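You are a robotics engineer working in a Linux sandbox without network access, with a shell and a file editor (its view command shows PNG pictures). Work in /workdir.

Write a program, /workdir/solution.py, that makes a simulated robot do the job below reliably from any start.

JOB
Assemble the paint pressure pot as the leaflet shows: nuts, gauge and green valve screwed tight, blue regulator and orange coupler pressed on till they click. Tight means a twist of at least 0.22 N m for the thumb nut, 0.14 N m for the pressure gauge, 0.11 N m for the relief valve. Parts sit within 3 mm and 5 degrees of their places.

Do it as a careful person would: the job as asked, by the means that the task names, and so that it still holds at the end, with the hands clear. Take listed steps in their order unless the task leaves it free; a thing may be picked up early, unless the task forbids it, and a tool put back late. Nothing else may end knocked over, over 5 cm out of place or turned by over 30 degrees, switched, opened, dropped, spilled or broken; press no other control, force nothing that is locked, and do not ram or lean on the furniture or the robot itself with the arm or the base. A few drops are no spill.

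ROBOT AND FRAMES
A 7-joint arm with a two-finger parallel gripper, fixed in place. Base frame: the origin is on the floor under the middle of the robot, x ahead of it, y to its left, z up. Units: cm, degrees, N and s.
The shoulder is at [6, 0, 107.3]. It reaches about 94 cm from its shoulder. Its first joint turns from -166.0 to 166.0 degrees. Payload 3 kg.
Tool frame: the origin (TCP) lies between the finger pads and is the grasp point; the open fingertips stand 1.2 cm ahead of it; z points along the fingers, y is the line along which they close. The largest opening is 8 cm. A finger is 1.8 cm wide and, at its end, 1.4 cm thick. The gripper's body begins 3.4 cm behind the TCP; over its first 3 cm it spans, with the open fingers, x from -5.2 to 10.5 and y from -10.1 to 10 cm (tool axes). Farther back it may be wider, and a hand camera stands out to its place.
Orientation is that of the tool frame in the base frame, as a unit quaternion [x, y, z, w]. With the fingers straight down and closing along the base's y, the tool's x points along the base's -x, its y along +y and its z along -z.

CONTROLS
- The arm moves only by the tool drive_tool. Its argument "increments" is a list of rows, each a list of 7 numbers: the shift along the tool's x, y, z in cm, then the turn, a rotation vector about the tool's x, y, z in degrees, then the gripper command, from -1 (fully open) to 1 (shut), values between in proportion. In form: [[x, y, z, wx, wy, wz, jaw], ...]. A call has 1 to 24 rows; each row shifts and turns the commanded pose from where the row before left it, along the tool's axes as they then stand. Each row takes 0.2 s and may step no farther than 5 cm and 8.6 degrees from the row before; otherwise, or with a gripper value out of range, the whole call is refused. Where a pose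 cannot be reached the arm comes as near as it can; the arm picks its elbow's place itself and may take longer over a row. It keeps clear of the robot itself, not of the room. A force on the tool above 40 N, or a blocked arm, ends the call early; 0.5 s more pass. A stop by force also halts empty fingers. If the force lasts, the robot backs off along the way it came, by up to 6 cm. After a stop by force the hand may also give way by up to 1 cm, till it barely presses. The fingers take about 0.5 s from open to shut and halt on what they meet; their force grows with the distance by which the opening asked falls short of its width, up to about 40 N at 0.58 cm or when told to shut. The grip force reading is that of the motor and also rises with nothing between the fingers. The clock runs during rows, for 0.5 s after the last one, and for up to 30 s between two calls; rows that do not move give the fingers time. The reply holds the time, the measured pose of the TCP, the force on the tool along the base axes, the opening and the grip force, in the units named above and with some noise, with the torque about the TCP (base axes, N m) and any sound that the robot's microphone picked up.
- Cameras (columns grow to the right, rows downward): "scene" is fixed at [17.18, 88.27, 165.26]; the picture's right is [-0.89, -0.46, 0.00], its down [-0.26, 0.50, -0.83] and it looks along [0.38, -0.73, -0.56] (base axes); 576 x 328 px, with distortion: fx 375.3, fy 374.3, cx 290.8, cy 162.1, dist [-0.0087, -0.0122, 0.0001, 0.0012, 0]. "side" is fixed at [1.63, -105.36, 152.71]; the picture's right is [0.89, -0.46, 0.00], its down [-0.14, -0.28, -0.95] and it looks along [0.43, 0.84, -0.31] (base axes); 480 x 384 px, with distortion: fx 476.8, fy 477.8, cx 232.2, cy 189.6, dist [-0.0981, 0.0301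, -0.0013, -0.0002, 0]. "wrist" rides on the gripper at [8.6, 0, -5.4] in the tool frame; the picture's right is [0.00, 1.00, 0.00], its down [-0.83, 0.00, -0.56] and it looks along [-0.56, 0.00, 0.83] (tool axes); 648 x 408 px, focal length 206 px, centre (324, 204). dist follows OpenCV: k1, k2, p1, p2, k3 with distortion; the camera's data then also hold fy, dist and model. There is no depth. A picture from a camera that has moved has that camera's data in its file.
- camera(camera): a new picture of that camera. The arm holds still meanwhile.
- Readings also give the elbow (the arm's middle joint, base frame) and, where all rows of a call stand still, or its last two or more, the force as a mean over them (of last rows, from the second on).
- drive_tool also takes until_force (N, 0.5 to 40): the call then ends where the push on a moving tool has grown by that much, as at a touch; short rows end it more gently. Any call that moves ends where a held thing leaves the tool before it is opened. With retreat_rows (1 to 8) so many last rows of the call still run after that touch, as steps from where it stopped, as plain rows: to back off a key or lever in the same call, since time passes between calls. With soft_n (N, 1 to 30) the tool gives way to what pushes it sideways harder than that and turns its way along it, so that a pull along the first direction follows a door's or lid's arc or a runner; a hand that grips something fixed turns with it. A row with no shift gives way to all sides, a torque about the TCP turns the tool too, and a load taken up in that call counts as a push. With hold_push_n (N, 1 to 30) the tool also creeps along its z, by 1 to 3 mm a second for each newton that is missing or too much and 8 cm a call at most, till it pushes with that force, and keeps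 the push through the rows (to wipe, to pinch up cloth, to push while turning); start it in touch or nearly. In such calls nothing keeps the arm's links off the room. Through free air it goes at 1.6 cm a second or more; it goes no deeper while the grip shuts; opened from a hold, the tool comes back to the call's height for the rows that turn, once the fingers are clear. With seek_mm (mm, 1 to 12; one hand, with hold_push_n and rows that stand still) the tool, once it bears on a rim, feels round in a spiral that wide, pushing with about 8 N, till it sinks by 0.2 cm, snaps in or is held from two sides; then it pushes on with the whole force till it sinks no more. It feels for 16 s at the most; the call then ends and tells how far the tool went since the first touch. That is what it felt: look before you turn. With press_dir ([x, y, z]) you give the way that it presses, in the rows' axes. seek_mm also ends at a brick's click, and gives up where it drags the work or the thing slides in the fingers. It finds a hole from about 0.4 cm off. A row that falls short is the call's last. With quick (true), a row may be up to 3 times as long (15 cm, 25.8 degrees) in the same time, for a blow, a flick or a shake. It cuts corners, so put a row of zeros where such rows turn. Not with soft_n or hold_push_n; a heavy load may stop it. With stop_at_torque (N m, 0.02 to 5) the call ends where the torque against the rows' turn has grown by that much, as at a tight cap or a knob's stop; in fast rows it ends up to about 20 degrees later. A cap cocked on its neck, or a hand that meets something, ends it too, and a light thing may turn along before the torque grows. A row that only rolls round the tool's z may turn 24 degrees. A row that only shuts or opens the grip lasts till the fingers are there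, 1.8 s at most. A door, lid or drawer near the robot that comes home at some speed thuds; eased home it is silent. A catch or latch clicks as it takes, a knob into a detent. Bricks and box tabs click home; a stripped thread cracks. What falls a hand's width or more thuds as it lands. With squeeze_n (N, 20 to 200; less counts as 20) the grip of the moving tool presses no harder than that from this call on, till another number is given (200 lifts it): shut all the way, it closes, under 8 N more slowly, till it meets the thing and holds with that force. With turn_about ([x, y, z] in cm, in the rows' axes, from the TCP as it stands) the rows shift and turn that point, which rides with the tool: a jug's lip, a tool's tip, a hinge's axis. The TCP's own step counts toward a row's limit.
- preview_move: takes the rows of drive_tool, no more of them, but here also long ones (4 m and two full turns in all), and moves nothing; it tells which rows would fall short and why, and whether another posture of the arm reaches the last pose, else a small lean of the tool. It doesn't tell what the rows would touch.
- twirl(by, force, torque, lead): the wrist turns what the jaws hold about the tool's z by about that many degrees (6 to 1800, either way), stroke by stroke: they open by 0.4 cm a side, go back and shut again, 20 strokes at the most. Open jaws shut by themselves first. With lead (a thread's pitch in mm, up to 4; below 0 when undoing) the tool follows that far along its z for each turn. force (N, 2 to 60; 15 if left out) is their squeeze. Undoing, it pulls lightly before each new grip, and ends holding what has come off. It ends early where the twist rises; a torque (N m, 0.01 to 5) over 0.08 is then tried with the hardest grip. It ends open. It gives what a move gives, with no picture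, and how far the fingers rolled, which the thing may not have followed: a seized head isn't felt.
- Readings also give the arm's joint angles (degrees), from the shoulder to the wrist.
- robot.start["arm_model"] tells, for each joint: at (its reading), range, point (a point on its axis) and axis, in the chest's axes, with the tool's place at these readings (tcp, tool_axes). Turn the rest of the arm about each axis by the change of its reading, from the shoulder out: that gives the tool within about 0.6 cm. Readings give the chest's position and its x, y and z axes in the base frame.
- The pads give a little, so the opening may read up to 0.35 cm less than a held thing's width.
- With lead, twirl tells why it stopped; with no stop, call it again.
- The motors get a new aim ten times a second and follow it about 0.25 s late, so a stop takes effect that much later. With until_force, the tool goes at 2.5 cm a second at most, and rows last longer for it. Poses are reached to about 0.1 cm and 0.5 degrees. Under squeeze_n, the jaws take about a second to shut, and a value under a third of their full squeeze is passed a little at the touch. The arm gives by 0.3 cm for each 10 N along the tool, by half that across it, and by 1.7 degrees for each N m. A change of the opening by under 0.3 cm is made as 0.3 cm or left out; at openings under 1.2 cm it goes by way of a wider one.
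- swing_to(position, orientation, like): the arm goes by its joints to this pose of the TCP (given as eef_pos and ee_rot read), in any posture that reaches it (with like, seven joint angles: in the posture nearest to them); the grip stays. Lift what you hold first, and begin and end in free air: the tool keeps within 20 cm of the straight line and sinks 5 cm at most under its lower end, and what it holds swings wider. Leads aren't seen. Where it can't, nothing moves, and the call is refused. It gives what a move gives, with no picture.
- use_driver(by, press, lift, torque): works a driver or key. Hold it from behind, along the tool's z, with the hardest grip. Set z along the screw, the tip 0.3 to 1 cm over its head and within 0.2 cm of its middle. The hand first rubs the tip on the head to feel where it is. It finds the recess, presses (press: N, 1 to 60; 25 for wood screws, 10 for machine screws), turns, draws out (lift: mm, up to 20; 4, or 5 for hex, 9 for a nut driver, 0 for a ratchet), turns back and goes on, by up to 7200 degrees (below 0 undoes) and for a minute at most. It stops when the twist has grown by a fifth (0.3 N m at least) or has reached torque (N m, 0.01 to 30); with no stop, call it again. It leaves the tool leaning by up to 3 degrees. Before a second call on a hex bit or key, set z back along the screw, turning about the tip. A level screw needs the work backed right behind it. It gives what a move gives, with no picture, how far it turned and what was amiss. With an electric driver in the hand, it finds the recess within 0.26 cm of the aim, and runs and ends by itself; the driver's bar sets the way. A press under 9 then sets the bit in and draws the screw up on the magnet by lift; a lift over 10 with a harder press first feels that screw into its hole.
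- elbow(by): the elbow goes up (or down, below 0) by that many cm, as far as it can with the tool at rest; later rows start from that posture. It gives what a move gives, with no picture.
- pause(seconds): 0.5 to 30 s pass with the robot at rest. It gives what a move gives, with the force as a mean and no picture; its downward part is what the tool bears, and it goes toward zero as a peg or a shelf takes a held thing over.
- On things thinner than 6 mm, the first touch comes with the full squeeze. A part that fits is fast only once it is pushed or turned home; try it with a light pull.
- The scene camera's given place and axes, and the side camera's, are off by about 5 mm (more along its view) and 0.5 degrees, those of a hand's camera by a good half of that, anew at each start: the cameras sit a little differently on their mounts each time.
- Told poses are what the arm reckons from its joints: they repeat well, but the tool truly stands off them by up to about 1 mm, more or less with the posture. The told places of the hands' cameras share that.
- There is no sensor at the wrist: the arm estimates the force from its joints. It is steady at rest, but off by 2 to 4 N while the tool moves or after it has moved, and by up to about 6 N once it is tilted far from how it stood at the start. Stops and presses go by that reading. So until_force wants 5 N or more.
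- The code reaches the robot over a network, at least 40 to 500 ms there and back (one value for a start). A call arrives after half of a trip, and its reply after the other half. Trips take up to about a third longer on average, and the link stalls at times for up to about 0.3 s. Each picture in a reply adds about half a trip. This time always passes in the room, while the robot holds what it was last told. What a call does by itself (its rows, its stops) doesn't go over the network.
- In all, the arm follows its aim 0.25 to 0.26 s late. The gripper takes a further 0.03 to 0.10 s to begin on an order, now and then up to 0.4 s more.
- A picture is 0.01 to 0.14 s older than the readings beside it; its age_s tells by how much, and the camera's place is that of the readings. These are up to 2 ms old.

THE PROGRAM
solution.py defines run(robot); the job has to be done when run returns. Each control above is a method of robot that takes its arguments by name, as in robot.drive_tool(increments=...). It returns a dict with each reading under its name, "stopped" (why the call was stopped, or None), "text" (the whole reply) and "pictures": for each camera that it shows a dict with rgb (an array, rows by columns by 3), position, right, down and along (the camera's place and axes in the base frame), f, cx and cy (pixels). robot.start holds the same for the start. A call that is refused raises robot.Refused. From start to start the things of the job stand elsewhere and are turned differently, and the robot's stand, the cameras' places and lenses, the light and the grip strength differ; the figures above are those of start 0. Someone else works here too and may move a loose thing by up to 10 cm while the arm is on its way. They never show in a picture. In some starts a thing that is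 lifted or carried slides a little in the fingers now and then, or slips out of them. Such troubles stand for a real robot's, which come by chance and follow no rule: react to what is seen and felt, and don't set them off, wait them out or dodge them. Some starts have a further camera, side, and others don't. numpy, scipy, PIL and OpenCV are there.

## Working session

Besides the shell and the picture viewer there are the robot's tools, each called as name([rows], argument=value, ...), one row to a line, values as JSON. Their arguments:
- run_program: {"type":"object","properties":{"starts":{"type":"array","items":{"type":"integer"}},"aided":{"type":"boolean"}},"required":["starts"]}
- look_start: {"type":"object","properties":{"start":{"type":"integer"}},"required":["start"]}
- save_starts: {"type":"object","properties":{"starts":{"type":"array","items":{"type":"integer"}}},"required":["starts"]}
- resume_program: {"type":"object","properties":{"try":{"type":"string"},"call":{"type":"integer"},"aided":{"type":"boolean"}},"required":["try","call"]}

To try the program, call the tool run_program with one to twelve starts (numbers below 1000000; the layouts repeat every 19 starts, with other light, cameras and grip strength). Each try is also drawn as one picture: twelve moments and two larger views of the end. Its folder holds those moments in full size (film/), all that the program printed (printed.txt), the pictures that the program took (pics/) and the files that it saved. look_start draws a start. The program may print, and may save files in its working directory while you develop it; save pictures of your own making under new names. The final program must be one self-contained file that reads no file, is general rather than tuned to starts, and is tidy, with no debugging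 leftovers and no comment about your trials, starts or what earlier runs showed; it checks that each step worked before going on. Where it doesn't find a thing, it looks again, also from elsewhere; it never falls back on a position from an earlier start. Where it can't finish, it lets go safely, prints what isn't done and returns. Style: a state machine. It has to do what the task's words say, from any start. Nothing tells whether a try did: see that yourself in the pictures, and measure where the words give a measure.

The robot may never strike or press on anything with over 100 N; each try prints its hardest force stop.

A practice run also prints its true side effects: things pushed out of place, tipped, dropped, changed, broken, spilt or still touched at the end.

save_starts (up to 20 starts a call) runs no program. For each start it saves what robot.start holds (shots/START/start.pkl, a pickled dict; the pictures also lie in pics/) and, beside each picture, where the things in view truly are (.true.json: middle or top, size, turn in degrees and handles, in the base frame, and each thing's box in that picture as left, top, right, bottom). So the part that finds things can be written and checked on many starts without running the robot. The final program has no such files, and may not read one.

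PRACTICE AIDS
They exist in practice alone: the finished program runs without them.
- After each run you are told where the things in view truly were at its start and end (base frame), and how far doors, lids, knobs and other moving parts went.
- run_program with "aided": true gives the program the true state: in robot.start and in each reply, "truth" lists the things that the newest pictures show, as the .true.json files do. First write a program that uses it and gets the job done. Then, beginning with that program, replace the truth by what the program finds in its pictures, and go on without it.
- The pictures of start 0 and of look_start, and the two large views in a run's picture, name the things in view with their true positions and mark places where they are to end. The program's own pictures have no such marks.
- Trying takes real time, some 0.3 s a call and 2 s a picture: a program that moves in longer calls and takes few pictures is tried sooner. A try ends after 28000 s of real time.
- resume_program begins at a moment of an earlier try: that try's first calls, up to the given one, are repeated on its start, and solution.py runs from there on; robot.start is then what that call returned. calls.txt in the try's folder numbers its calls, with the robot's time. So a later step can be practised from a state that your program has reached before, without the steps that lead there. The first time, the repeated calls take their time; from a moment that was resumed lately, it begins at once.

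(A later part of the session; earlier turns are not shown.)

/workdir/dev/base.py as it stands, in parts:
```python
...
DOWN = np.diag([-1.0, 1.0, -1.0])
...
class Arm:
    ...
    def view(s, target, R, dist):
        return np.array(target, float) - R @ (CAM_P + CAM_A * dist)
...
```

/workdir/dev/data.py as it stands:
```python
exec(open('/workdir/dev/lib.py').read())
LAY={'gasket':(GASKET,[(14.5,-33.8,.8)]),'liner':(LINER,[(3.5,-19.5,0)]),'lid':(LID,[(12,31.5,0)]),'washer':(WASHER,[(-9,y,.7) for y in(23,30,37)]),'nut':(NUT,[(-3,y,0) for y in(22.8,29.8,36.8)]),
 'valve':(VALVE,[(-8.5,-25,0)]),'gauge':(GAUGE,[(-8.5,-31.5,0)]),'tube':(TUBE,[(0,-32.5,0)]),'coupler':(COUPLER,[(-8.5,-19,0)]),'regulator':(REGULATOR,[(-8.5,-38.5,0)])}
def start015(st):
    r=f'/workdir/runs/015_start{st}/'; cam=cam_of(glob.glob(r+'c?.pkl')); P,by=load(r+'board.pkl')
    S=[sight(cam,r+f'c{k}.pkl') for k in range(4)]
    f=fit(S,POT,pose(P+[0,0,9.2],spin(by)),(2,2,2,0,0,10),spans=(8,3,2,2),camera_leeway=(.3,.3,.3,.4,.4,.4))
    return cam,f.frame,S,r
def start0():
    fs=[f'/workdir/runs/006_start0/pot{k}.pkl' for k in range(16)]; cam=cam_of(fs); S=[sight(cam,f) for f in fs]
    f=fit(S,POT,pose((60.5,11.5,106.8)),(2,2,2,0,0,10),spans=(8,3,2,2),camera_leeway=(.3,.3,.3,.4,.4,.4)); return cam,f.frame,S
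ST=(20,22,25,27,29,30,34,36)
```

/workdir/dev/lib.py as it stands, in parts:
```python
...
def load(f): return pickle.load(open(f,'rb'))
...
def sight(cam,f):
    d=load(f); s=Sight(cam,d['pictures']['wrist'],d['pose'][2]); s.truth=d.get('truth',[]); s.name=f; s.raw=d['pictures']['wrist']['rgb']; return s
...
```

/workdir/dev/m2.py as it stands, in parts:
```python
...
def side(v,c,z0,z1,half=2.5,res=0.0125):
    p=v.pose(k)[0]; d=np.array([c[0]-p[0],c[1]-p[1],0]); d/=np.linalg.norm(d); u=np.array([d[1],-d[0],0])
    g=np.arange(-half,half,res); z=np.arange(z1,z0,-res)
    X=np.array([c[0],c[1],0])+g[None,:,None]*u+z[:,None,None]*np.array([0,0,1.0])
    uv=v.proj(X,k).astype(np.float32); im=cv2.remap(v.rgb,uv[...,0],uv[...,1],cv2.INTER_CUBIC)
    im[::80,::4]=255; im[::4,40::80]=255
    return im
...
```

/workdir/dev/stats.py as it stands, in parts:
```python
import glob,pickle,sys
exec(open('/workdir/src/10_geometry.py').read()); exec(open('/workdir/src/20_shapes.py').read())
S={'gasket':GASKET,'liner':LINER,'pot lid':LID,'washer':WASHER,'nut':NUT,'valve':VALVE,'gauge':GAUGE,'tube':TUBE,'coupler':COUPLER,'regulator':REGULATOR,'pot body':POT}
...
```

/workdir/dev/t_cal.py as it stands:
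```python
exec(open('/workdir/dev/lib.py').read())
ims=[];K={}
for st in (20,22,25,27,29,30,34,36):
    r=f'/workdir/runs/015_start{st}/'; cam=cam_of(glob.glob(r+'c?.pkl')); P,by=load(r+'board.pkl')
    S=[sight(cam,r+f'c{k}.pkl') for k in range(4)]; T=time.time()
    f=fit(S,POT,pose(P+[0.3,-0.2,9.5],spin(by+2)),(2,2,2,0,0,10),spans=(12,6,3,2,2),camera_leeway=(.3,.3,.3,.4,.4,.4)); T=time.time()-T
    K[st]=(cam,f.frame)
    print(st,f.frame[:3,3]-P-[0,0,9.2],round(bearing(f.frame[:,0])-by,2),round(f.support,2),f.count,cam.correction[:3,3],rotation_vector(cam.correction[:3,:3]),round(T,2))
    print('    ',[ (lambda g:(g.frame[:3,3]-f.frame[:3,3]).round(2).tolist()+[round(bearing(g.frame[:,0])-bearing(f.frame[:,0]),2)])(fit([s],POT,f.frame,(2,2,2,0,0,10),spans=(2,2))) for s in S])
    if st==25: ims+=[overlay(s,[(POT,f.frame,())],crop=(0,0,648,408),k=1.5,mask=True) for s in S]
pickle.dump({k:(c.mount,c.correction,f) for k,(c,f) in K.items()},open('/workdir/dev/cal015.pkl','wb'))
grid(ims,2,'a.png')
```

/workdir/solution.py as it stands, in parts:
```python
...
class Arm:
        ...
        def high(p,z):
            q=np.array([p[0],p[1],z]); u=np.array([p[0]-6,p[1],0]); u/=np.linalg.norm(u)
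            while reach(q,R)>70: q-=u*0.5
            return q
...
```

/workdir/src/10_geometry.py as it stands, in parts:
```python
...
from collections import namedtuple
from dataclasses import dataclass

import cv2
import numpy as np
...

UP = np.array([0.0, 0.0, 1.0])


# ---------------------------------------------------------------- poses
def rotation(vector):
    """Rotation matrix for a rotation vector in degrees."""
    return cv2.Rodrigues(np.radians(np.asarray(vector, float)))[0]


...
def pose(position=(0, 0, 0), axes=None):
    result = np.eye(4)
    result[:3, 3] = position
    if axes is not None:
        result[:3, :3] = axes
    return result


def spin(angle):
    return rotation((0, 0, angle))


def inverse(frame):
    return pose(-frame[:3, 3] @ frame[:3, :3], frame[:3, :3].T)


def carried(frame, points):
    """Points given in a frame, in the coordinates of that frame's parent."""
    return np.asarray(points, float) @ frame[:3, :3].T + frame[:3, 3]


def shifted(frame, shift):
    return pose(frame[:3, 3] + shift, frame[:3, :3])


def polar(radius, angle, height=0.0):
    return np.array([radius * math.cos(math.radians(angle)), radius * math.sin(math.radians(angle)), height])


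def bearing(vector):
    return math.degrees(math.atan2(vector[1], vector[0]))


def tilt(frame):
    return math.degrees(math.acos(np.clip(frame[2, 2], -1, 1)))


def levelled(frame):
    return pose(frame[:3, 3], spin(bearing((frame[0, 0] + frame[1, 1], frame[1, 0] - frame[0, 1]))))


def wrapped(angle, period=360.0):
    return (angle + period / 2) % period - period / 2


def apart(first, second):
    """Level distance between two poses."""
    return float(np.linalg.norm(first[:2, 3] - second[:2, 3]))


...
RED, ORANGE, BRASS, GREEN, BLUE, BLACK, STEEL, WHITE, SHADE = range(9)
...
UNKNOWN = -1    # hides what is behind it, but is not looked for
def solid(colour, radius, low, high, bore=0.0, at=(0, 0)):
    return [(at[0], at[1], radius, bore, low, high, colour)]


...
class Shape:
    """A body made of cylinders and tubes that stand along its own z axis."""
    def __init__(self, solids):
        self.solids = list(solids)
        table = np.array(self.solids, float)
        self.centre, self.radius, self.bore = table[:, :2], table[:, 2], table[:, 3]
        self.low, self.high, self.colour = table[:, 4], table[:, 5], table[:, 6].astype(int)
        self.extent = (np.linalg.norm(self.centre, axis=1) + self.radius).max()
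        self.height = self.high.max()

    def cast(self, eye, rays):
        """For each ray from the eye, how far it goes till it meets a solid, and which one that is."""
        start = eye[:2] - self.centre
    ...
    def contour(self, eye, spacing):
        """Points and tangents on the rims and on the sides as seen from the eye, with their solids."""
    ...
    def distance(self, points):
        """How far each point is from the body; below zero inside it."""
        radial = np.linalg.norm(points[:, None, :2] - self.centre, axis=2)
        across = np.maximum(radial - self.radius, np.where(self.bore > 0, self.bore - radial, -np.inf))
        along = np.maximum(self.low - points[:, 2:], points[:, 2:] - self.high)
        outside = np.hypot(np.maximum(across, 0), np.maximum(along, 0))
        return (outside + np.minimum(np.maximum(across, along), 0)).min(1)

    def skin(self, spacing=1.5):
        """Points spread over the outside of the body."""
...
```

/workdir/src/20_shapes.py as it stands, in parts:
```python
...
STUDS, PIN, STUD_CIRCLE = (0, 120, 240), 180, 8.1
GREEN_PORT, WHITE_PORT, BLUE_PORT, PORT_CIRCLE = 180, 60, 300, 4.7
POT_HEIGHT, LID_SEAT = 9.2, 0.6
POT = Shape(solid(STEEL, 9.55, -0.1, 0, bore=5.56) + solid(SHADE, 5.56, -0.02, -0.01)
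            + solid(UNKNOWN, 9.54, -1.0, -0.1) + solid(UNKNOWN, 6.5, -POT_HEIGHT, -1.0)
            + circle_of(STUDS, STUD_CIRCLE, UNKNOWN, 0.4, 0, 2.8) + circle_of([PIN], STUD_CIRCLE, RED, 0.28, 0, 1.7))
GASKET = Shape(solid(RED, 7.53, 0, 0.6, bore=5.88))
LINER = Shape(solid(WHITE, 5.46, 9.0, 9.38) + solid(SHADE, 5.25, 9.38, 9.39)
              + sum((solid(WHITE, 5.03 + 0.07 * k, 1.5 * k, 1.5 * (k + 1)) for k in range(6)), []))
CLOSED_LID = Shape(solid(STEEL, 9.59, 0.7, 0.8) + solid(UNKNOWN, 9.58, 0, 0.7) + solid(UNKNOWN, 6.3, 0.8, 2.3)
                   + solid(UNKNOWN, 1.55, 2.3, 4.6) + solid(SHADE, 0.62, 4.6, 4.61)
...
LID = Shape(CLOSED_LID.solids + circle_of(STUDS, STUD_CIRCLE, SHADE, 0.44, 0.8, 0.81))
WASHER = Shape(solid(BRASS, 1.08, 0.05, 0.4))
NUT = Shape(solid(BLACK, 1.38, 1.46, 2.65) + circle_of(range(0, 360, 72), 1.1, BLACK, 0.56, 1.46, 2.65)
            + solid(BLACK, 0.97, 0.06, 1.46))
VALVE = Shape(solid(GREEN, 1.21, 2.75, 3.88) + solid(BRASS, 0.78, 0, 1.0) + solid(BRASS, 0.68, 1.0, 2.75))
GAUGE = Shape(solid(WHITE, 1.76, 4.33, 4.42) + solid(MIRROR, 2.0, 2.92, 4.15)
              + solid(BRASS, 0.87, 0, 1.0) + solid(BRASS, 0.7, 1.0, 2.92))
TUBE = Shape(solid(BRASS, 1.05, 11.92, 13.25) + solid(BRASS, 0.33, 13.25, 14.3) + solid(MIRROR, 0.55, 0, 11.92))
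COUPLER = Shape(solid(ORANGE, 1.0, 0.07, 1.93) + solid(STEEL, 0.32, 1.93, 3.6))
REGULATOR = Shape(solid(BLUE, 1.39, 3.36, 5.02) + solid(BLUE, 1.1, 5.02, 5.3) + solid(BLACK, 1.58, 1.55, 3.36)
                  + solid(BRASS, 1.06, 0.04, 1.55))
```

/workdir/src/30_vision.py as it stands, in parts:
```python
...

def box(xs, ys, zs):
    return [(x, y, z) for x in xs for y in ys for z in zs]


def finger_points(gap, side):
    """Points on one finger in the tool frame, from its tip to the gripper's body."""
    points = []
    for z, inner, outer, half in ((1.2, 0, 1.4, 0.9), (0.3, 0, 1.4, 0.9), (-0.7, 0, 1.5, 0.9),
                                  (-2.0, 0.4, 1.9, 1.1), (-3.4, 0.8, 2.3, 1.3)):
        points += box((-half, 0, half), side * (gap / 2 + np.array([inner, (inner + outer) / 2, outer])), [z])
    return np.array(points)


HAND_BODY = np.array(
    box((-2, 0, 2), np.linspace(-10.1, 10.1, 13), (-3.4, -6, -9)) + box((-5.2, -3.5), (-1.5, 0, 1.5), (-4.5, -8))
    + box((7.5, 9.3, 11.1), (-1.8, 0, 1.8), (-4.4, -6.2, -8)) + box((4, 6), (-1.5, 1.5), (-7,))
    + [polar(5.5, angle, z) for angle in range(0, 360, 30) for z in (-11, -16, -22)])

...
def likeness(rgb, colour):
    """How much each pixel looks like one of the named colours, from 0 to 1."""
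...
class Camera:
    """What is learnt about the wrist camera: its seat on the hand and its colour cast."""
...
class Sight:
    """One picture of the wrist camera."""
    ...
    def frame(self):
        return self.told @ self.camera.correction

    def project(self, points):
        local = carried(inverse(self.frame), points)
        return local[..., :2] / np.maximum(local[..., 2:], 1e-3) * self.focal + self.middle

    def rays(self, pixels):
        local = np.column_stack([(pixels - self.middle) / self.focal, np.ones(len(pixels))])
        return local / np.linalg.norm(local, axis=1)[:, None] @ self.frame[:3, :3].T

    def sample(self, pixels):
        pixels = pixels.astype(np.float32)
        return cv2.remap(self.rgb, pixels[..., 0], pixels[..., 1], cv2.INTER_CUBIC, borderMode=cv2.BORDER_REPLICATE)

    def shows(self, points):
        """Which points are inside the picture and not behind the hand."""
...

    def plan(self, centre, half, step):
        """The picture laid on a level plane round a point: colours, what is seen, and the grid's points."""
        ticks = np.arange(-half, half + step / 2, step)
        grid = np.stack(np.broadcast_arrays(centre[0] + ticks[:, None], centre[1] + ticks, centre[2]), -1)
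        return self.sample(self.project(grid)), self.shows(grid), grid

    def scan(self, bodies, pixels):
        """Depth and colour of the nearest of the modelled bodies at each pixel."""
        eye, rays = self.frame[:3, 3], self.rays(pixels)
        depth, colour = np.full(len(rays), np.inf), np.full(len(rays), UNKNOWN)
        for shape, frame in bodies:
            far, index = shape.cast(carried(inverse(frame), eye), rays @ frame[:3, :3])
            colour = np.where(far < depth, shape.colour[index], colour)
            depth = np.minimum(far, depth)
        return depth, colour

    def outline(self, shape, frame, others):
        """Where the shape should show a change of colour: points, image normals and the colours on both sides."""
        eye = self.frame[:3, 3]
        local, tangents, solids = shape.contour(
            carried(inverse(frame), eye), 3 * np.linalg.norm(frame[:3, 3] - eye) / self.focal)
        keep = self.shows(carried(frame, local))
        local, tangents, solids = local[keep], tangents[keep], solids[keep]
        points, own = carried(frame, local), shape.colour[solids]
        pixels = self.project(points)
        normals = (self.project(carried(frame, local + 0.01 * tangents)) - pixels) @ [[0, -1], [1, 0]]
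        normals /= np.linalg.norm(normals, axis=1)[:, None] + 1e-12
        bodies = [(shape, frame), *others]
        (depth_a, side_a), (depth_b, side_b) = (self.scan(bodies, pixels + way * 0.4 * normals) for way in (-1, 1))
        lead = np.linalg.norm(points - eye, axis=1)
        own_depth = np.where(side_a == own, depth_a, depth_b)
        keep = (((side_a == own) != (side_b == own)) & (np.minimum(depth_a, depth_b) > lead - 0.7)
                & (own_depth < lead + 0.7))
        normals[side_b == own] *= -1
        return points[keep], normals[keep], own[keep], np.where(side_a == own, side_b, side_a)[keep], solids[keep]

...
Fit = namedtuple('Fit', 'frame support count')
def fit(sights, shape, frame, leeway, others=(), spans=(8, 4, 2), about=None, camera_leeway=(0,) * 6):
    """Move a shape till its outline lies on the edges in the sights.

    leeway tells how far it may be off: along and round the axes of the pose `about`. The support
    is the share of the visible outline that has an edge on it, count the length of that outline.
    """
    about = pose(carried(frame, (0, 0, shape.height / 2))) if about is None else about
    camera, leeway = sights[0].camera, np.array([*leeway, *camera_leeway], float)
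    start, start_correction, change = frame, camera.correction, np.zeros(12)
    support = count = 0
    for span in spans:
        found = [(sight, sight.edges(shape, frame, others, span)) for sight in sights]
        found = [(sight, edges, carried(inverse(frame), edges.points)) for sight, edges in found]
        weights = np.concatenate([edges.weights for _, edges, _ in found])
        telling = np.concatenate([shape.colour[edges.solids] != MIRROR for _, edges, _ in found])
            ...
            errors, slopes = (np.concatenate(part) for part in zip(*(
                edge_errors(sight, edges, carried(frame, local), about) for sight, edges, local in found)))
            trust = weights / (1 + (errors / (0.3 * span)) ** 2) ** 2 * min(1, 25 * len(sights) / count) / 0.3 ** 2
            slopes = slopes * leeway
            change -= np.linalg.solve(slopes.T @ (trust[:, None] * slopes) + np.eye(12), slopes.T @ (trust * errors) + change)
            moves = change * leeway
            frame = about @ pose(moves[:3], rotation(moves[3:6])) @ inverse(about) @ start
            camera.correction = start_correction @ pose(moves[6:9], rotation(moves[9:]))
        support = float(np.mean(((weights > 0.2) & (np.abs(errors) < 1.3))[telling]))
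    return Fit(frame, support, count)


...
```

View /workdir/v/a.png

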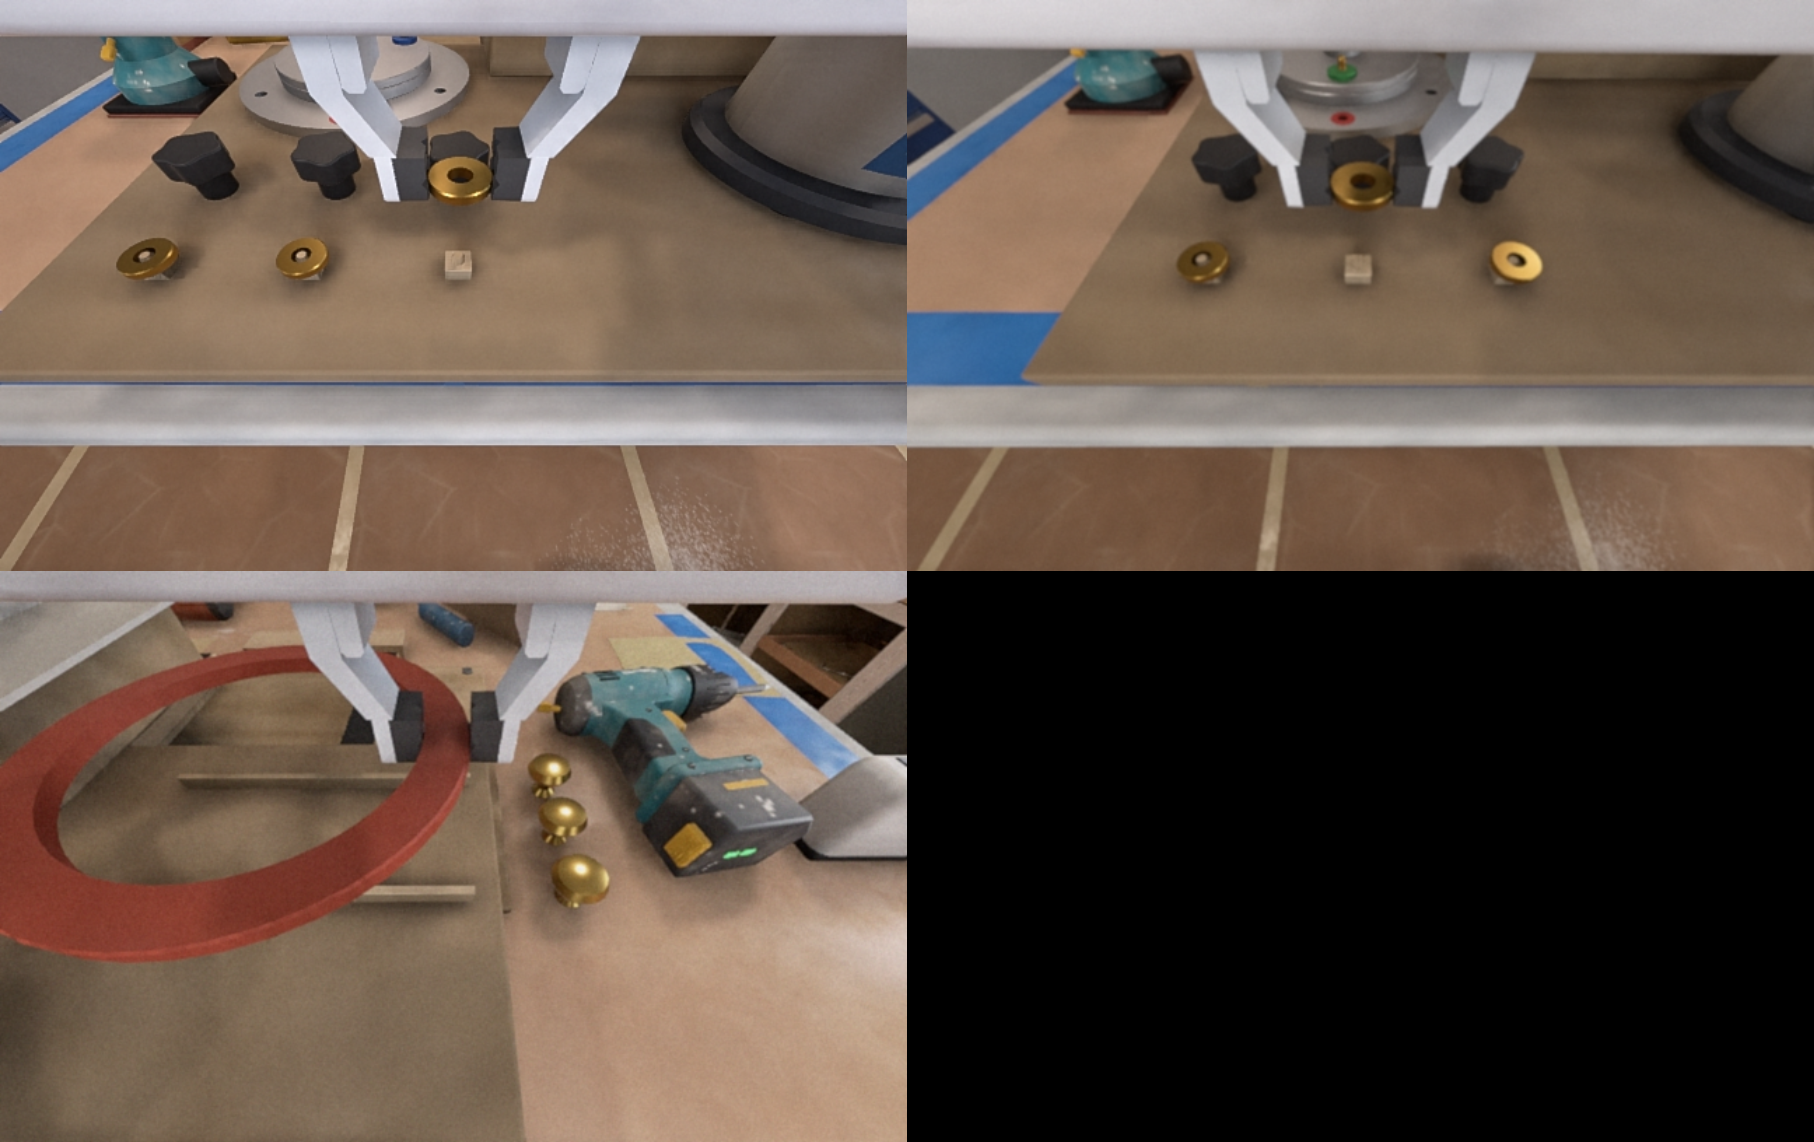

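```bash
cd /workdir && python3 - <<'E'
s=open('src/10_geometry.py').read()
s=s.replace("from dataclasses import dataclass\n","from dataclasses import dataclass\nfrom enum import Enum, auto\n")
s=s.replace("UP = np.array([0.0, 0.0, 1.0])\n","UP = np.array([0.0, 0.0, 1.0])\nDOWN = np.diag([-1.0, 1.0, -1.0])   # tool axes with the fingers straight down\n")
s=s.replace('''def tilt(frame):''','''def downward(position, yaw, lean=0.0):
    """A tool pose with the fingers down, but for a lean away from the camera's side."""
    return pose(position, spin(yaw) @ rotation((0, -lean, 0)) @ DOWN)


def tilt(frame):''')
s=s.replace('''        return (outside + np.minimum(np.maximum(across, along), 0)).min(1)
''','''        return (outside + np.minimum(np.maximum(across, along), 0))[:, self.colour != SHADE].min(1)
''')
s=s.rstrip('\n')+'''


class Box:
    """A block between two corners; it only serves as an obstacle."""

    def __init__(self, low, high):
        self.middle, self.half = np.add(high, low) / 2, np.subtract(high, low) / 2

    def distance(self, points):
        beyond = np.abs(points - self.middle) - self.half
        return np.linalg.norm(np.maximum(beyond, 0), axis=1) + np.minimum(beyond.max(1), 0)


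'''
open('src/10_geometry.py','w').write(s)

s=open('src/20_shapes.py').read()
s=s.replace('''+ solid(UNKNOWN, 9.54, -1.0, -0.1) + solid(UNKNOWN, 6.5, -POT_HEIGHT, -1.0)
''','''+ solid(UNKNOWN, 9.54, -1.0, -0.1) + solid(UNKNOWN, 6.5, -8.0, -1.0) + solid(UNKNOWN, 8.0, -POT_HEIGHT, -8.0)
''')
a=s.index('LINER = '); b=s.index('CLOSED_LID')
s=s[:a]+'''LINER = Shape(solid(WHITE, 5.46, 7.5, 9.38, bore=5.0) + solid(SHADE, 5.25, 9.38, 9.39)
              + sum((solid(WHITE, 5.03 + 0.08 * k, 1.5 * k, 1.5 * (k + 1)) for k in range(5)), []))
'''+s[b:]
s=s.rstrip('\n')+'''

# The board's frame lies on its top, under the pot. The leaflet leans back behind the pot.
BOARD_AREA, BENCH_DEPTH = ((-14, -43), (33, 43)), 5.6
FURNITURE = ((Box((*BOARD_AREA[0], -BENCH_DEPTH), (*BOARD_AREA[1], 0)), pose()),
             (Box((-150, -150, -100), (150, 150, -BENCH_DEPTH)), pose()),
             (Box((13, -21, 0), (33, 21, 4.4)), pose()),
             (Box((0, -21, 0), (15, 21, 36)), pose((13.5, 0, 4.4), rotation((0, 35.5, 0)))))


# ---------------------------------------------------------------- the kit and the leaflet's steps

Thread = namedtuple('Thread', 'turns pitch stroke torque')
Stand = namedtuple('Stand', 'height boxes')


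@dataclass(frozen=True, eq=False)
class Kind:
    """How a kind of part looks, is held and goes in."""
    name: str
    shape: Shape
    grip: float             # height of the TCP over the part's foot
    width: float            # between the jaws
    squeeze: float
    entry: float            # height over its seat at which it meets its counterpart
    rest: float = 0.0       # height at which it stops until it is turned or pressed
    wall: float = 0.0       # rings and cups are held by the wall, this far from their axis
    period: float = 0.0     # angle after which it looks the same again; 0 if it is round
    stand: Stand = Stand(0.0, ())
    thread: Thread = None
    clicks: bool = False

    @property
    def opening(self):
        return self.width + 1.4

    @property
    def keyed(self):
        return self.period == 360

    @property
    def large(self):
        return self.shape.extent > 4


RAILS = Stand(0.8, [Box((x - 0.4, -8, -0.8), (x + 0.4, 8, 0)) for x in (-3.8, 3.8)])
PEDESTAL = Stand(0.7, [Box((-0.5, -0.5, -0.7), (0.5, 0.5, 0))])
BLOCK = Stand(0.0, [Box((-1.4, -1.4, 0), (1.4, 1.4, 4.5))])

KINDS = {kind.name: kind for kind in (
    Kind('lid', LID, 4.1, 3.05, 200, 2.2, period=360),
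    Kind('gasket', GASKET, 0.9, 1.6, 25, 2.8, wall=6.7, stand=RAILS),
    Kind('liner', LINER, 9.0, 0.5, 20, 8.2, wall=5.2),
    Kind('regulator', REGULATOR, 4.65, 2.7, 200, 1.1, 0.1, clicks=True),
    Kind('gauge', GAUGE, 4.2, 3.95, 30, 0.9, 0.4, thread=Thread(3, 0.1, 288, 0.28)),
    Kind('valve', VALVE, 3.8, 2.45, 30, 0.72, 0.3, thread=Thread(3, 0.1, 270, 0.23)),
    Kind('coupler', COUPLER, 3.25, 0.6, 200, 1.0, 0.1, clicks=True),
    Kind('tube', TUBE, 13.25, 2.15, 200, 11.8, stand=BLOCK),
    Kind('nut', NUT, 2.7, 3.1, 30, 1.0, 0.72, period=72, thread=Thread(6, 0.125, 288, 0.38)),
    Kind('washer', WASHER, 0.9, 2.1, 30, 1.4, stand=PEDESTAL))}


@dataclass(frozen=True, eq=False)
class Step:
    title: str
    kind: Kind
    place: np.ndarray       # of the part's foot, in the pot's frame


STEPS = [Step(title, KINDS[name], np.asarray(place, float)) for title, name, place in (
    ('gasket on the flange', 'gasket', (0, 0, 0)),
    ('liner into the pot', 'liner', (0, 0, -7.6)),
    ('lid on, red hole over the pin', 'lid', (0, 0, LID_SEAT)),
    *((f'washer {n} on its stud', 'washer', polar(STUD_CIRCLE, angle, 1.4)) for n, angle in enumerate(STUDS, 1)),
    *((f'thumb nut {n} screwed tight', 'nut', polar(STUD_CIRCLE, angle, 1.8)) for n, angle in enumerate(STUDS, 1)),
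    ('green relief valve screwed tight', 'valve', polar(PORT_CIRCLE, GREEN_PORT, 3.2)),
    ('pressure gauge screwed tight', 'gauge', polar(PORT_CIRCLE, WHITE_PORT, 3.2)),
    ('pickup tube through the lid', 'tube', (0, 0, -6.6)),
    ('orange coupler clicked on', 'coupler', (0, 0, 6.8)),
    ('blue regulator clicked on', 'regulator', polar(PORT_CIRCLE, BLUE_PORT, 3.2)))]


'''
open('src/20_shapes.py','w').write(s)

s=open('src/30_vision.py').read()
s=s.replace('''        points += box((-half, 0, half), side * (gap / 2 + np.array([inner, (inner + outer) / 2, outer])), [z])''','''        points += lattice(np.linspace(-half, half, 4), side * (gap / 2 + np.linspace(inner, outer, 3)), [z])''')
s=s.replace('def box(','def lattice(').replace('''    box((-2, 0, 2), np.linspace(-10.1, 10.1, 13), (-3.4, -6, -9)) + box((-5.2, -3.5), (-1.5, 0, 1.5), (-4.5, -8))
    + box((7.5, 9.3, 11.1), (-1.8, 0, 1.8), (-4.4, -6.2, -8)) + box((4, 6), (-1.5, 1.5), (-7,))
''','''    lattice((-2, 0, 2), np.linspace(-10.1, 10.1, 13), (-3.4, -6.5)) + lattice((-2, 2), (-10.1, 10.1), (-9,))
    + lattice((-5.2, -3.5), (-1.5, 0, 1.5), (-4.5, -8)) + lattice((4, 6), (-1.5, 1.5), (-7,))
    + lattice((7.5, 9.3, 11.1), (-1.8, 0, 1.8), (-4.4, -8))
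''')
s=s.replace('''    def plan(self, centre, half, step):''','''    def sees(self, points, bodies):
        """Which points are in plain view."""
        depth = self.scan(bodies, self.project(points))[0]
        return self.shows(points) & (depth > self.range(points) - 0.5)

    def range(self, points):
        return np.linalg.norm(points - self.frame[:3, 3], axis=-1)

    def plan(self, centre, half, step):''')
s=s.replace('''        local, tangents, solids = shape.contour(
            carried(inverse(frame), eye), 3 * np.linalg.norm(frame[:3, 3] - eye) / self.focal)
''','''        local, tangents, solids = shape.contour(carried(inverse(frame), eye), 3 * self.range(frame[:3, 3]) / self.focal)
''').replace("lead = np.linalg.norm(points - eye, axis=1)","lead = self.range(points)")
s=s.replace('''        for shape, frame in bodies:
            far, index = shape.cast(carried(inverse(frame), eye), rays @ frame[:3, :3])
            colour = np.where(far < depth, shape.colour[index], colour)
            depth = np.minimum(far, depth)
''','''        for shape, frame in bodies:
            offset = carried(frame, shape.middle) - eye
            near = np.flatnonzero(offset @ offset - (rays @ offset) ** 2 < shape.size ** 2)
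            if len(near):
                far, index = shape.cast(carried(inverse(frame), eye), rays[near] @ frame[:3, :3])
                colour[near] = np.where(far < depth[near], shape.colour[index], colour[near])
                depth[near] = np.minimum(far, depth[near])
''')
s=s.replace('''        support = float(np.mean(((weights > 0.2) & (np.abs(errors) < 1.3))[telling]))
''','''        slack = max(1.3, 0.1 * sights[0].focal / sights[0].range(carried(frame, shape.middle)))
        support = float(np.mean(((weights > 0.2) & (np.abs(errors) < slack))[telling]))
''').replace("about = pose(carried(frame, (0, 0, shape.height / 2))) if","about = pose(carried(frame, shape.middle)) if")
open('src/30_vision.py','w').write(s)
s=open('src/10_geometry.py').read()
s=s.replace('''        self.height = self.high.max()
''','''        self.height = self.high.max()
        self.middle = UP * (self.height + self.low.min()) / 2
        self.size = math.hypot(self.extent, self.height - self.middle[2])   # radius of a ball round it
''')
open('src/10_geometry.py','w').write(s)
E
python3 dev/t_cal.py | grep -v '^ '; python3 dev/t_hand.py | cut -c1-75
cat > dev/t_wb.py <<'E'
exec(open('/workdir/dev/data.py').read())
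for st in ST:
    cam,pot,S,r=start015(st)
    def med(s,P):
        P=P[s.shows(P)]; return np.median(s.sample(s.project(P)[None])[0],0)
    ring=np.array([polar(R,a) for R in (6.3,7,9) for a in range(5,360,10)])
    out=[med(s,carried(pot,ring)) for s in S]
    s=sight(cam,r+'liner.pkl'); lin=med(s,carried(pot,np.array([polar(5.0,a,-2)+(3.5,-19.5,0) for a in range(-40,40,5)])))
    bd=med(S[0],carried(pot,np.array([(x,y,-9.2) for x in (-8,-4,0) for y in (14,16,18)])))
    f=lambda c:f'{c[1]:4.0f} {c[0]/c[1]:.2f} {c[2]/c[1]:.2f}'
    print(st,' | '.join(f(c) for c in out),' liner',f(lin),' board',f(bd))
E
python3 dev/t_wb.py
```

```text
20 [-0.031 -0.036 -0.05 ] 0.13 0.97 1733 [-0.047 -0.106 -0.036] [-0.072  0.204 -0.129] 0.12
22 [-0.08   0.009 -0.004] 0.08 0.96 1726 [ 0.082 -0.041  0.176] [ 0.074 -0.037  0.074] 0.11
25 [-0.042 -0.13  -0.138] 0.07 0.96 1730 [-0.192 -0.344  0.096] [-0.023  0.247  0.369] 0.11
27 [-0.013 -0.032  0.037] 0.27 0.95 1726 [-0.215  0.053 -0.018] [0.031 0.131 0.14 ] 0.12
29 [-0.053 -0.075 -0.008] 0.02 0.97 1742 [-0.122 -0.156 -0.273] [-0.171  0.032  0.404] 0.12
30 [-0.002 -0.047 -0.02 ] -0.08 0.96 1732 [ 0.114  0.157 -0.269] [-0.14   0.081 -0.429] 0.09
34 [ 0.022 -0.095 -0.009] -0.0 0.96 1731 [-0.056 -0.179 -0.135] [-0.205  0.336  0.183] 0.07
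36 [0.019 0.089 0.007] -0.03 0.96 1737 [ 0.205 -0.397 -0.169] [-0.099  0.108 -0.134] 0.13
[ 60.548  11.418 106.743] [-0.082 -0.058 -0.056] [ 0.262 -0.081  0.203]
008_start0/g2 163  | [-0.02  0.05  0.  ] [0.9 0.  0.1] 0.91 | [-0.02  0.06 
008_start0/g4 163  | [-0.01  0.08  0.01] [ 1.4 -0.2  0.1] 0.89 | [-0.01  0.
008_start0/l2 237  | [0.04 0.08 0.02] [0.9 0.1 0.3] 0.70 | [0.05 0.13 0.05]
008_start0/l3 238  | [0.   0.06 0.04] [0.6 0.5 0.5] 0.64 | [0.02 0.15 0.09]
009_start0/d2 226  | [0.01 0.01 0.04] [ 0.1 -0.1 -0.4] 0.98 | [0.01 0.01 0.
009_start0/d3 226  | [-0.01  0.07 -0.  ] [ 0.3 -0.2 -0.1] 0.88 | [-0.01  0.
010_start0/w0b 51  | [ 0.03 -0.01 -0.06] [ 0.  -1.9 -1.6] 1.00 | [ 0.09 -0.
010_start0/w0c 51  | [0.04 0.05 0.04] [ 0.3 -0.4  7.6] 1.00 | [0.05 0.05 0.
010_start0/w1c 50  | [-0.04 -0.04 -0.07] [-0.1  0.5  7. ] 1.00 | [-0.03 -0.
011_start0/n0b 91  | [0.02 0.   0.  ] [0.  1.  0.3] 0.85 | [ 0.03  0.   -0.
011_start0/n0c 91  | [-0.01  0.05 -0.01] [0.1 1.3 2.6] 0.85 | [ 0.07  0.05 
014_start0/valveb 92  | [ 0.06 -0.01 -0.02] [ 0.2 -0.9  0.5] 0.76 | [ 0.03 
014_start0/gaugeb 93  | [-0.04  0.02  0.09] [0.6 0.3 0.3] 0.62 | [0.01 0.02
016_start0/tubec 41  | [0.11 0.13 0.07] [ 0.5 -0.4  3.4] 0.90 | [0.12 0.13 
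016_start0/tubed 39  | [-0.35 -0.05  0.03] [-0.1  1.5 -2.8] 0.85 | [-0.36 -
016_start0/couplerb 95  | [ 0.03 -0.01 -0.07] [ 0.1 -0.1  9.9] 0.69 | [ 0.0
016_start0/regulatorb 140  | [-0.01  0.06 -0.05] [0.9 1.1 4.8] 0.79 | [ 0.0
20  144 1.05 0.97 |  175 1.02 0.98 |  160 1.04 0.97 |  141 1.05 0.97  liner  160 1.00 1.00  board  112 1.18 0.78
22  132 1.06 0.95 |  143 1.06 0.97 |  138 1.05 0.94 |  133 1.06 0.95  liner  166 1.02 0.97  board  103 1.22 0.77
25  138 1.09 0.91 |  151 1.09 0.94 |  155 1.08 0.93 |  123 1.09 0.91  liner  156 1.02 0.95  board  111 1.23 0.75
27  133 1.08 0.92 |  155 1.05 0.97 |  156 1.08 0.96 |  130 1.09 0.94  liner  162 1.03 0.98  board  104 1.22 0.77
29  131 1.12 0.93 |  148 1.08 0.96 |  137 1.10 0.93 |  135 1.10 0.94  liner  156 1.06 0.97  board  101 1.26 0.77
30  127 1.09 0.95 |  136 1.06 0.95 |  131 1.10 0.95 |  118 1.08 0.95  liner  135 1.03 0.97  board   95 1.23 0.77
34  133 1.13 0.91 |  168 1.10 0.94 |  152 1.13 0.91 |  139 1.15 0.91  liner  159 1.07 0.95  board  104 1.29 0.73
36  126 1.04 1.00 |  166 1.02 1.03 |  141 1.03 1.01 |  124 1.03 1.02  liner  142 1.01 1.02  board   96 1.20 0.83
```

```bash
cd /workdir && cat >> src/30_vision.py <<'E'

def best_of(fits):
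    return max(fits, key=lambda found: found.support, default=Fit(None, 0.0, 0))


def spots(sight, centre, half, colour, radii, count):
    """The places on a level plane round the centre where a ring of this colour stands out most."""
    inner, outer = radii
    step = max(outer / 9, 0.2)
    colours, seen, grid = sight.plan(centre, half, step)
    seen = seen.astype(np.float32)
    match = likeness(colours, colour).astype(np.float32) * seen
    reach = int(1.5 * outer / step)
    radius = np.hypot(*np.mgrid[-reach:reach + 1, -reach:reach + 1]) * step

    def mean(low, high):
        kernel = ((radius >= low) & (radius <= high)).astype(np.float32)
        total, share = (cv2.filter2D(image, -1, kernel / kernel.sum(), borderType=cv2.BORDER_CONSTANT)
                        for image in (match, seen))
        return total / np.maximum(share, 0.6)

    score = mean(inner, outer) - mean(1.12 * outer, 1.5 * outer) - (0.5 * mean(0, 0.8 * inner) if inner else 0)
    places = []
    while len(places) < count and score.max() > 0.2:
        places.append(grid[np.unravel_index(score.argmax(), score.shape)])
        score[np.linalg.norm(grid - places[-1], axis=2) < 1.5 * outer] = 0
    return places


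def towards_red(sight, centre):
    """The pose at the centre whose x axis points away from the red mark on the circle of studs."""
    angles = np.arange(0, 360, 2)
    points = np.array([[centre + polar(STUD_CIRCLE + shift, angle) for angle in angles] for shift in (-0.3, 0, 0.3, 0.6)])
    redness = (likeness(sight.sample(sight.project(points)), RED) * sight.shows(points)).sum(0)
    redness = sum(np.roll(redness, shift) * (4 - abs(shift)) for shift in range(-3, 4))
    return pose(centre, spin(angles[redness.argmax()] - PIN))


def search_pot(sight, shape, heights, others=()):
    """The best fit of the open or closed pot's top, at any of the heights."""
    fits, centre = [], sight.frame[:3, 3] + polar(15, bearing(sight.frame[:3, 2]))
    for height in heights:
        for place in spots(sight, (*centre[:2], height), 45, STEEL, (5.8 if shape is POT else 0, 9.5), 2):
            found = fit([sight], shape, pose(place), (2, 2, 2, 0, 0, 0), others, spans=(10, 5))
            if found.support > 0.3:
                frame = towards_red(sight, found.frame[:3, 3] + 0.8 * UP)
                fits.append(fit([sight], shape, shifted(frame, -0.8 * UP), (1, 1, 1, 0, 0, 8), others, spans=(6, 3, 2)))
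    return best_of(found for found in fits if found.count > 50)


E
cat > src/40_world.py <<'E'
# ---------------------------------------------------------------- what is where

LEAST_SUPPORT = 0.55    # share of an outline that has to be found in a picture


@dataclass(eq=False)
class Part:
    """A part that lies about."""
    kind: Kind
    frame: np.ndarray
    support: float


class World:
    """The pot, the parts on it and the loose ones, as last seen."""

    def __init__(self, pot):
        self.pot = pot
        self.board = shifted(pot, -POT_HEIGHT * UP)
        self.furniture = [(box, self.board @ frame) for box, frame in FURNITURE]
        self.done, self.loose = [], []

    @property
    def floor(self):
        return self.board[2, 3]

    def seat(self, step):
        return self.pot @ pose(step.place)

    def landmark(self):
        """The shape by which the pot is followed, and its place on the pot."""
        return (CLOSED_LID, pose(LID_SEAT * UP)) if any(step.kind.keyed for step in self.done) else (POT, pose())

    def assembly(self):
        return [(POT, self.pot)] + [(step.kind.shape, self.seat(step)) for step in self.done]

    def bodies(self, without=None):
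        return self.assembly() + [(part.kind.shape, part.frame) for part in self.loose if part is not without]

    def clearance(self, points, bodies):
        """How far each point is from the furniture and the bodies, counted up to 5 cm."""
        room = np.full(len(points), 5.0)
        for box, frame in self.furniture:
            room = np.minimum(room, box.distance(carried(inverse(frame), points)))
        for shape, frame in bodies:
            local = carried(inverse(frame), points)
            near = np.flatnonzero(np.linalg.norm(local - shape.middle, axis=1) < shape.size + room)
            if len(near):
                room[near] = np.minimum(room[near], shape.distance(local[near]))
        return room

    def on_board(self, point, margin=0.0):
        local = carried(inverse(self.board), point)[:2]
        return bool((local > np.add(BOARD_AREA[0], margin)).all() and (local < np.subtract(BOARD_AREA[1], margin)).all())

    def note_stands(self):
        """Parts that have not been touched yet tell where their stands are."""
        for part in self.loose:
            if abs(part.frame[2, 3] - self.floor - part.kind.stand.height) < 0.3:
                self.furniture += [(box, pose(part.frame[:3, 3], self.board[:3, :3])) for box in part.kind.stand.boxes]

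    def follow_pot(self, sight, held=()):
        """Refit the pot, if enough of it is in view. False if it is no longer there."""
        shape, place = self.landmark()
        others = [body for body in self.bodies() if body[0] not in (POT, LID) or apart(body[1], self.pot) > 1]
        found = fit([sight], shape, self.pot @ place, (0.5, 0.5, 0.03, 0, 0, 1.5), others + list(held), spans=(10, 5, 3, 2))
        if found.count < 60:
            return True
        if found.support >= LEAST_SUPPORT:
            self.pot = found.frame @ inverse(place)
        return found.support >= LEAST_SUPPORT

    def in_view(self, sight, kind, frame, others):
        """Whether a part at this pose would show well enough to be fitted."""
        rim = carried(frame, [polar(kind.shape.radius[0], angle, kind.shape.high[0]) for angle in range(0, 360, 20)])
        distance = sight.range(rim.mean(0))
        return (distance < min(48, 34 * kind.shape.radius[0]) and sight.frame[2, 3] - rim[0, 2] > 0.4 * distance
                and sight.sees(rim, others).mean() > 0.55)

    def measure(self, sight, kind, frame, others):
        """Fit a part that stands at about this pose; near the board's top or its stand's, it rests on that."""
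        span = int(np.clip(0.9 * sight.focal / sight.range(frame[:3, 3]), 4, 12))
        lean, turn = 2 * kind.large, min(kind.period / 6, 12)
        starts = [frame @ pose(axes=spin(angle)) for angle in ((0, 24, 48) if kind.period == 72 else (0,))]
        found = best_of(fit([sight], kind.shape, start, (1, 1, 0.6, lean, lean, turn), others, spans=(span, span // 2, 2))
                        for start in starts)
        over = found.frame[2, 3] - self.floor
        level = min((0.0, kind.stand.height), key=lambda height: abs(over - height))
        if found.support < 0.3 or abs(over - level) > 0.9:
            return found
        middle = carried(found.frame, kind.shape.high[0] * UP)
        ray = middle - sight.frame[:3, 3]
        middle += ray * (self.floor + level + kind.shape.high[0] - middle[2]) / ray[2]
        start = pose(middle - kind.shape.high[0] * UP, levelled(found.frame)[:3, :3])
        resting = fit([sight], kind.shape, start, (0.5, 0.5, 0, 0, 0, turn), others, spans=(3, 2))
        return resting if resting.support > found.support - 0.15 else found

    def update(self, sight, held=()):
        """Follow the loose parts that are in view; forget those that are gone, and look for them nearby."""
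        gone = []
        for part in list(self.loose):
            others = self.bodies(part) + list(held)
            if self.in_view(sight, part.kind, part.frame, others):
                part.frame, part.support, _ = self.measure(sight, part.kind, part.frame, others)
                if part.support < LEAST_SUPPORT:
                    self.loose.remove(part)
                    gone.append(part.kind)
        for kind in gone:
            self.search(sight, kind, held=held)

    def search(self, sight, kind, anywhere=False, held=()):
        """Add the parts of this kind that stand on the board, or else on the pot or the bench."""
        shape = kind.shape
        levels = [self.floor + kind.stand.height / 2]
        if anywhere:
            levels += [self.pot[2, 3] + 0.7, self.pot[2, 3] + 2.9, self.floor - BENCH_DEPTH]
        centre = sight.frame[:3, 3] + polar(8, bearing(sight.frame[:3, 2]))
        radii = (shape.bore[0] if shape is GASKET else 0, shape.radius[0])
        for level in levels:
            for place in spots(sight, (*centre[:2], level + shape.high[0]), 30, shape.colour[0], radii, 8):
                frame = shifted(towards_red(sight, place) if kind.keyed else pose(place), -shape.high[0] * UP)
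                others = self.bodies() + list(held)
                if (anywhere or self.on_board(place)) and self.in_view(sight, kind, frame, others) \
                        and self.has_room(kind, frame, -1.0):
                    found = self.measure(sight, kind, frame, others)
                    if found.support >= LEAST_SUPPORT + 0.1 and self.has_room(kind, found.frame, -0.45) \
                            and self.is_borne(kind, found.frame):
                        self.loose.append(Part(kind, found.frame, found.support))

    def has_room(self, kind, frame, least):
        points = carried(frame, np.vstack([kind.shape.skin(), [kind.shape.high[0] * UP]]))
        taken = any(part.kind is kind and apart(part.frame, frame) < kind.shape.radius[0] for part in self.loose)
        return not taken and np.percentile(self.clearance(points, self.bodies()), 20) > least

    def is_borne(self, kind, frame):
        """Whether there is something under the part for it to rest on."""
        return self.clearance(carried(frame, kind.shape.skin()), self.bodies()).min() < kind.stand.height + 0.6


E
cat > dev/t_search.py <<'E'
exec(open('/workdir/dev/data.py').read())
import json
for st in range(19):
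    d=load(f'/workdir/shots/{st}/start.pkl'); pic=d['pictures']['wrist']; tool=pose(d['eef_pos'],Rotation.from_quat(d['ee_rot']).as_matrix())
    cam=Camera(pic,tool); s=Sight(cam,pic,d['finger_gap'])
    t=[t for t in json.load(open(f'/workdir/shots/{st}/pics/000_wrist.true.json'))['things']+json.load(open(f'/workdir/shots/{st}/pics/000_scene.true.json'))['things'] if 'pot body' in t['name']][0]
    T=time.time(); f=search_pot(s,POT,tool[2,3]-np.arange(14,42,3.)); T=time.time()-T
    print(st,tool[:3,3].round(0),None if f.frame is None else (f.frame[:3,3]-[*t['centre'][:2],106.8],round(wrapped(bearing(f.frame[:,0])-t['yaw']-90),1)),round(f.support,2),f.count,round(T,2))
E
python3 dev/t_search.py
cat > dev/t_survey.py <<'E'
exec(open('/workdir/dev/data.py').read())
for st in ST:
    cam,pot,S,r=start015(st); w=World(pot); T=time.time()
    for n in ('sl','sr'):
        s=sight(cam,r+n+'.pkl'); w.update(s)
        for k in KINDS.values(): w.search(s,k)
    out=[]
    for p in w.loose:
        loc=carried(inverse(w.board),p.frame[:3,3]); e=min((loc-q for q in LAY[p.kind.name][1]),key=np.linalg.norm)
        out.append(f'{p.kind.name[:3]} {p.support:.2f}'+(f' {loc.round(1)}' if np.linalg.norm(e)>0.35 else ''))
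    print(st,len(out),round(time.time()-T,1),', '.join(out))
E
python3 dev/t_survey.py
```

```text
20 14 1.5 lid 0.99, nut 1.00, nut 1.00, nut 1.00, was 1.00 [-9.  30.1  0. ], was 0.97, was 1.00 [-9.  37.4  0. ], gas 0.89, lin 0.77, reg 0.98, gau 0.81, val 0.94, cou 0.91, tub 0.80
22 11 1.4 lid 0.99, nut 1.00, nut 1.00, nut 1.00, gas 0.77, lin 0.77, reg 0.95, gau 0.85, val 0.79, cou 0.86, tub 0.75
25 14 1.6 lid 0.99, nut 1.00, nut 1.00, nut 1.00, was 0.91, was 1.00 [-8.9 30.1  0. ], was 1.00 [-8.9 37.3  0. ], gas 0.75, lin 0.85, reg 0.95, gau 0.82, val 0.89, cou 0.89, tub 0.70
27 14 1.6 lid 1.00, nut 1.00, nut 1.00, nut 1.00, was 0.94, was 1.00 [-8.9 30.1  0. ], was 1.00 [-8.9 37.4  0. ], gas 0.78, lin 0.81, reg 1.00, gau 0.80, val 0.74, cou 0.83, tub 0.90
29 14 2.0 lid 0.98, nut 1.00, nut 1.00, nut 1.00, was 1.00, was 0.95 [-9.  30.2  0. ], was 1.00 [-9.  37.3  0. ], gas 0.89, lin 0.78, reg 0.98, gau 0.82, val 0.83, cou 0.89, tub 0.85
30 14 1.6 lid 0.99, nut 1.00, nut 1.00, nut 1.00, was 0.91, was 1.00 [-9.  30.2  0. ], was 1.00 [-9.  37.4  0. ], gas 0.75, lin 0.87, reg 1.00, gau 0.90, val 0.76, cou 0.83, tub 1.00
34 14 2.2 lid 0.98, nut 1.00, nut 1.00, nut 1.00, was 1.00, was 1.00 [-9.1 30.1  0. ], was 0.94 [-9.1 37.3  0. ], gas 0.80, lin 0.81, reg 0.95, gau 0.83, val 0.79, cou 0.74, tub 0.95
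36 14 2.1 lid 0.99, nut 1.00, nut 1.00, nut 1.00, was 1.00 [-9.  30.2  0. ], was 1.00 [-9.  37.4  0. ], was 1.00, gas 0.84, lin 0.83, reg 0.96, gau 0.92, val 1.00, cou 0.91, tub 0.80Traceback (most recent call last):
  File "/workdir/dev/t_search.py", line 6, in <module>
    t=[t for t in json.load(open(f'/workdir/shots/{st}/pics/000_wrist.true.json'))['things']+json.load(open(f'/workdir/shots/{st}/pics/000_scene.true.json'))['things'] if 'pot body' in t['name']][0]
      ~~~~~~~~~~~~~~~~~~~~~~~~~~~~~~~~~~~~~~~~~~~~~~~~~~~~~~~~~~~~~~~~~~~~~~~~~~~~~~~~~~~~~~~~~~~~~~~~~~~~~~~~~~~~~~~~~~~~~~~~~~~~~~~~~~~~~~~~~~~~~~~~~~~~~~~~~~~~~~~~~~~~~~~~~~~~~~~~~~~~~~~~~~~~~^^^
IndexError: list index out of range
```

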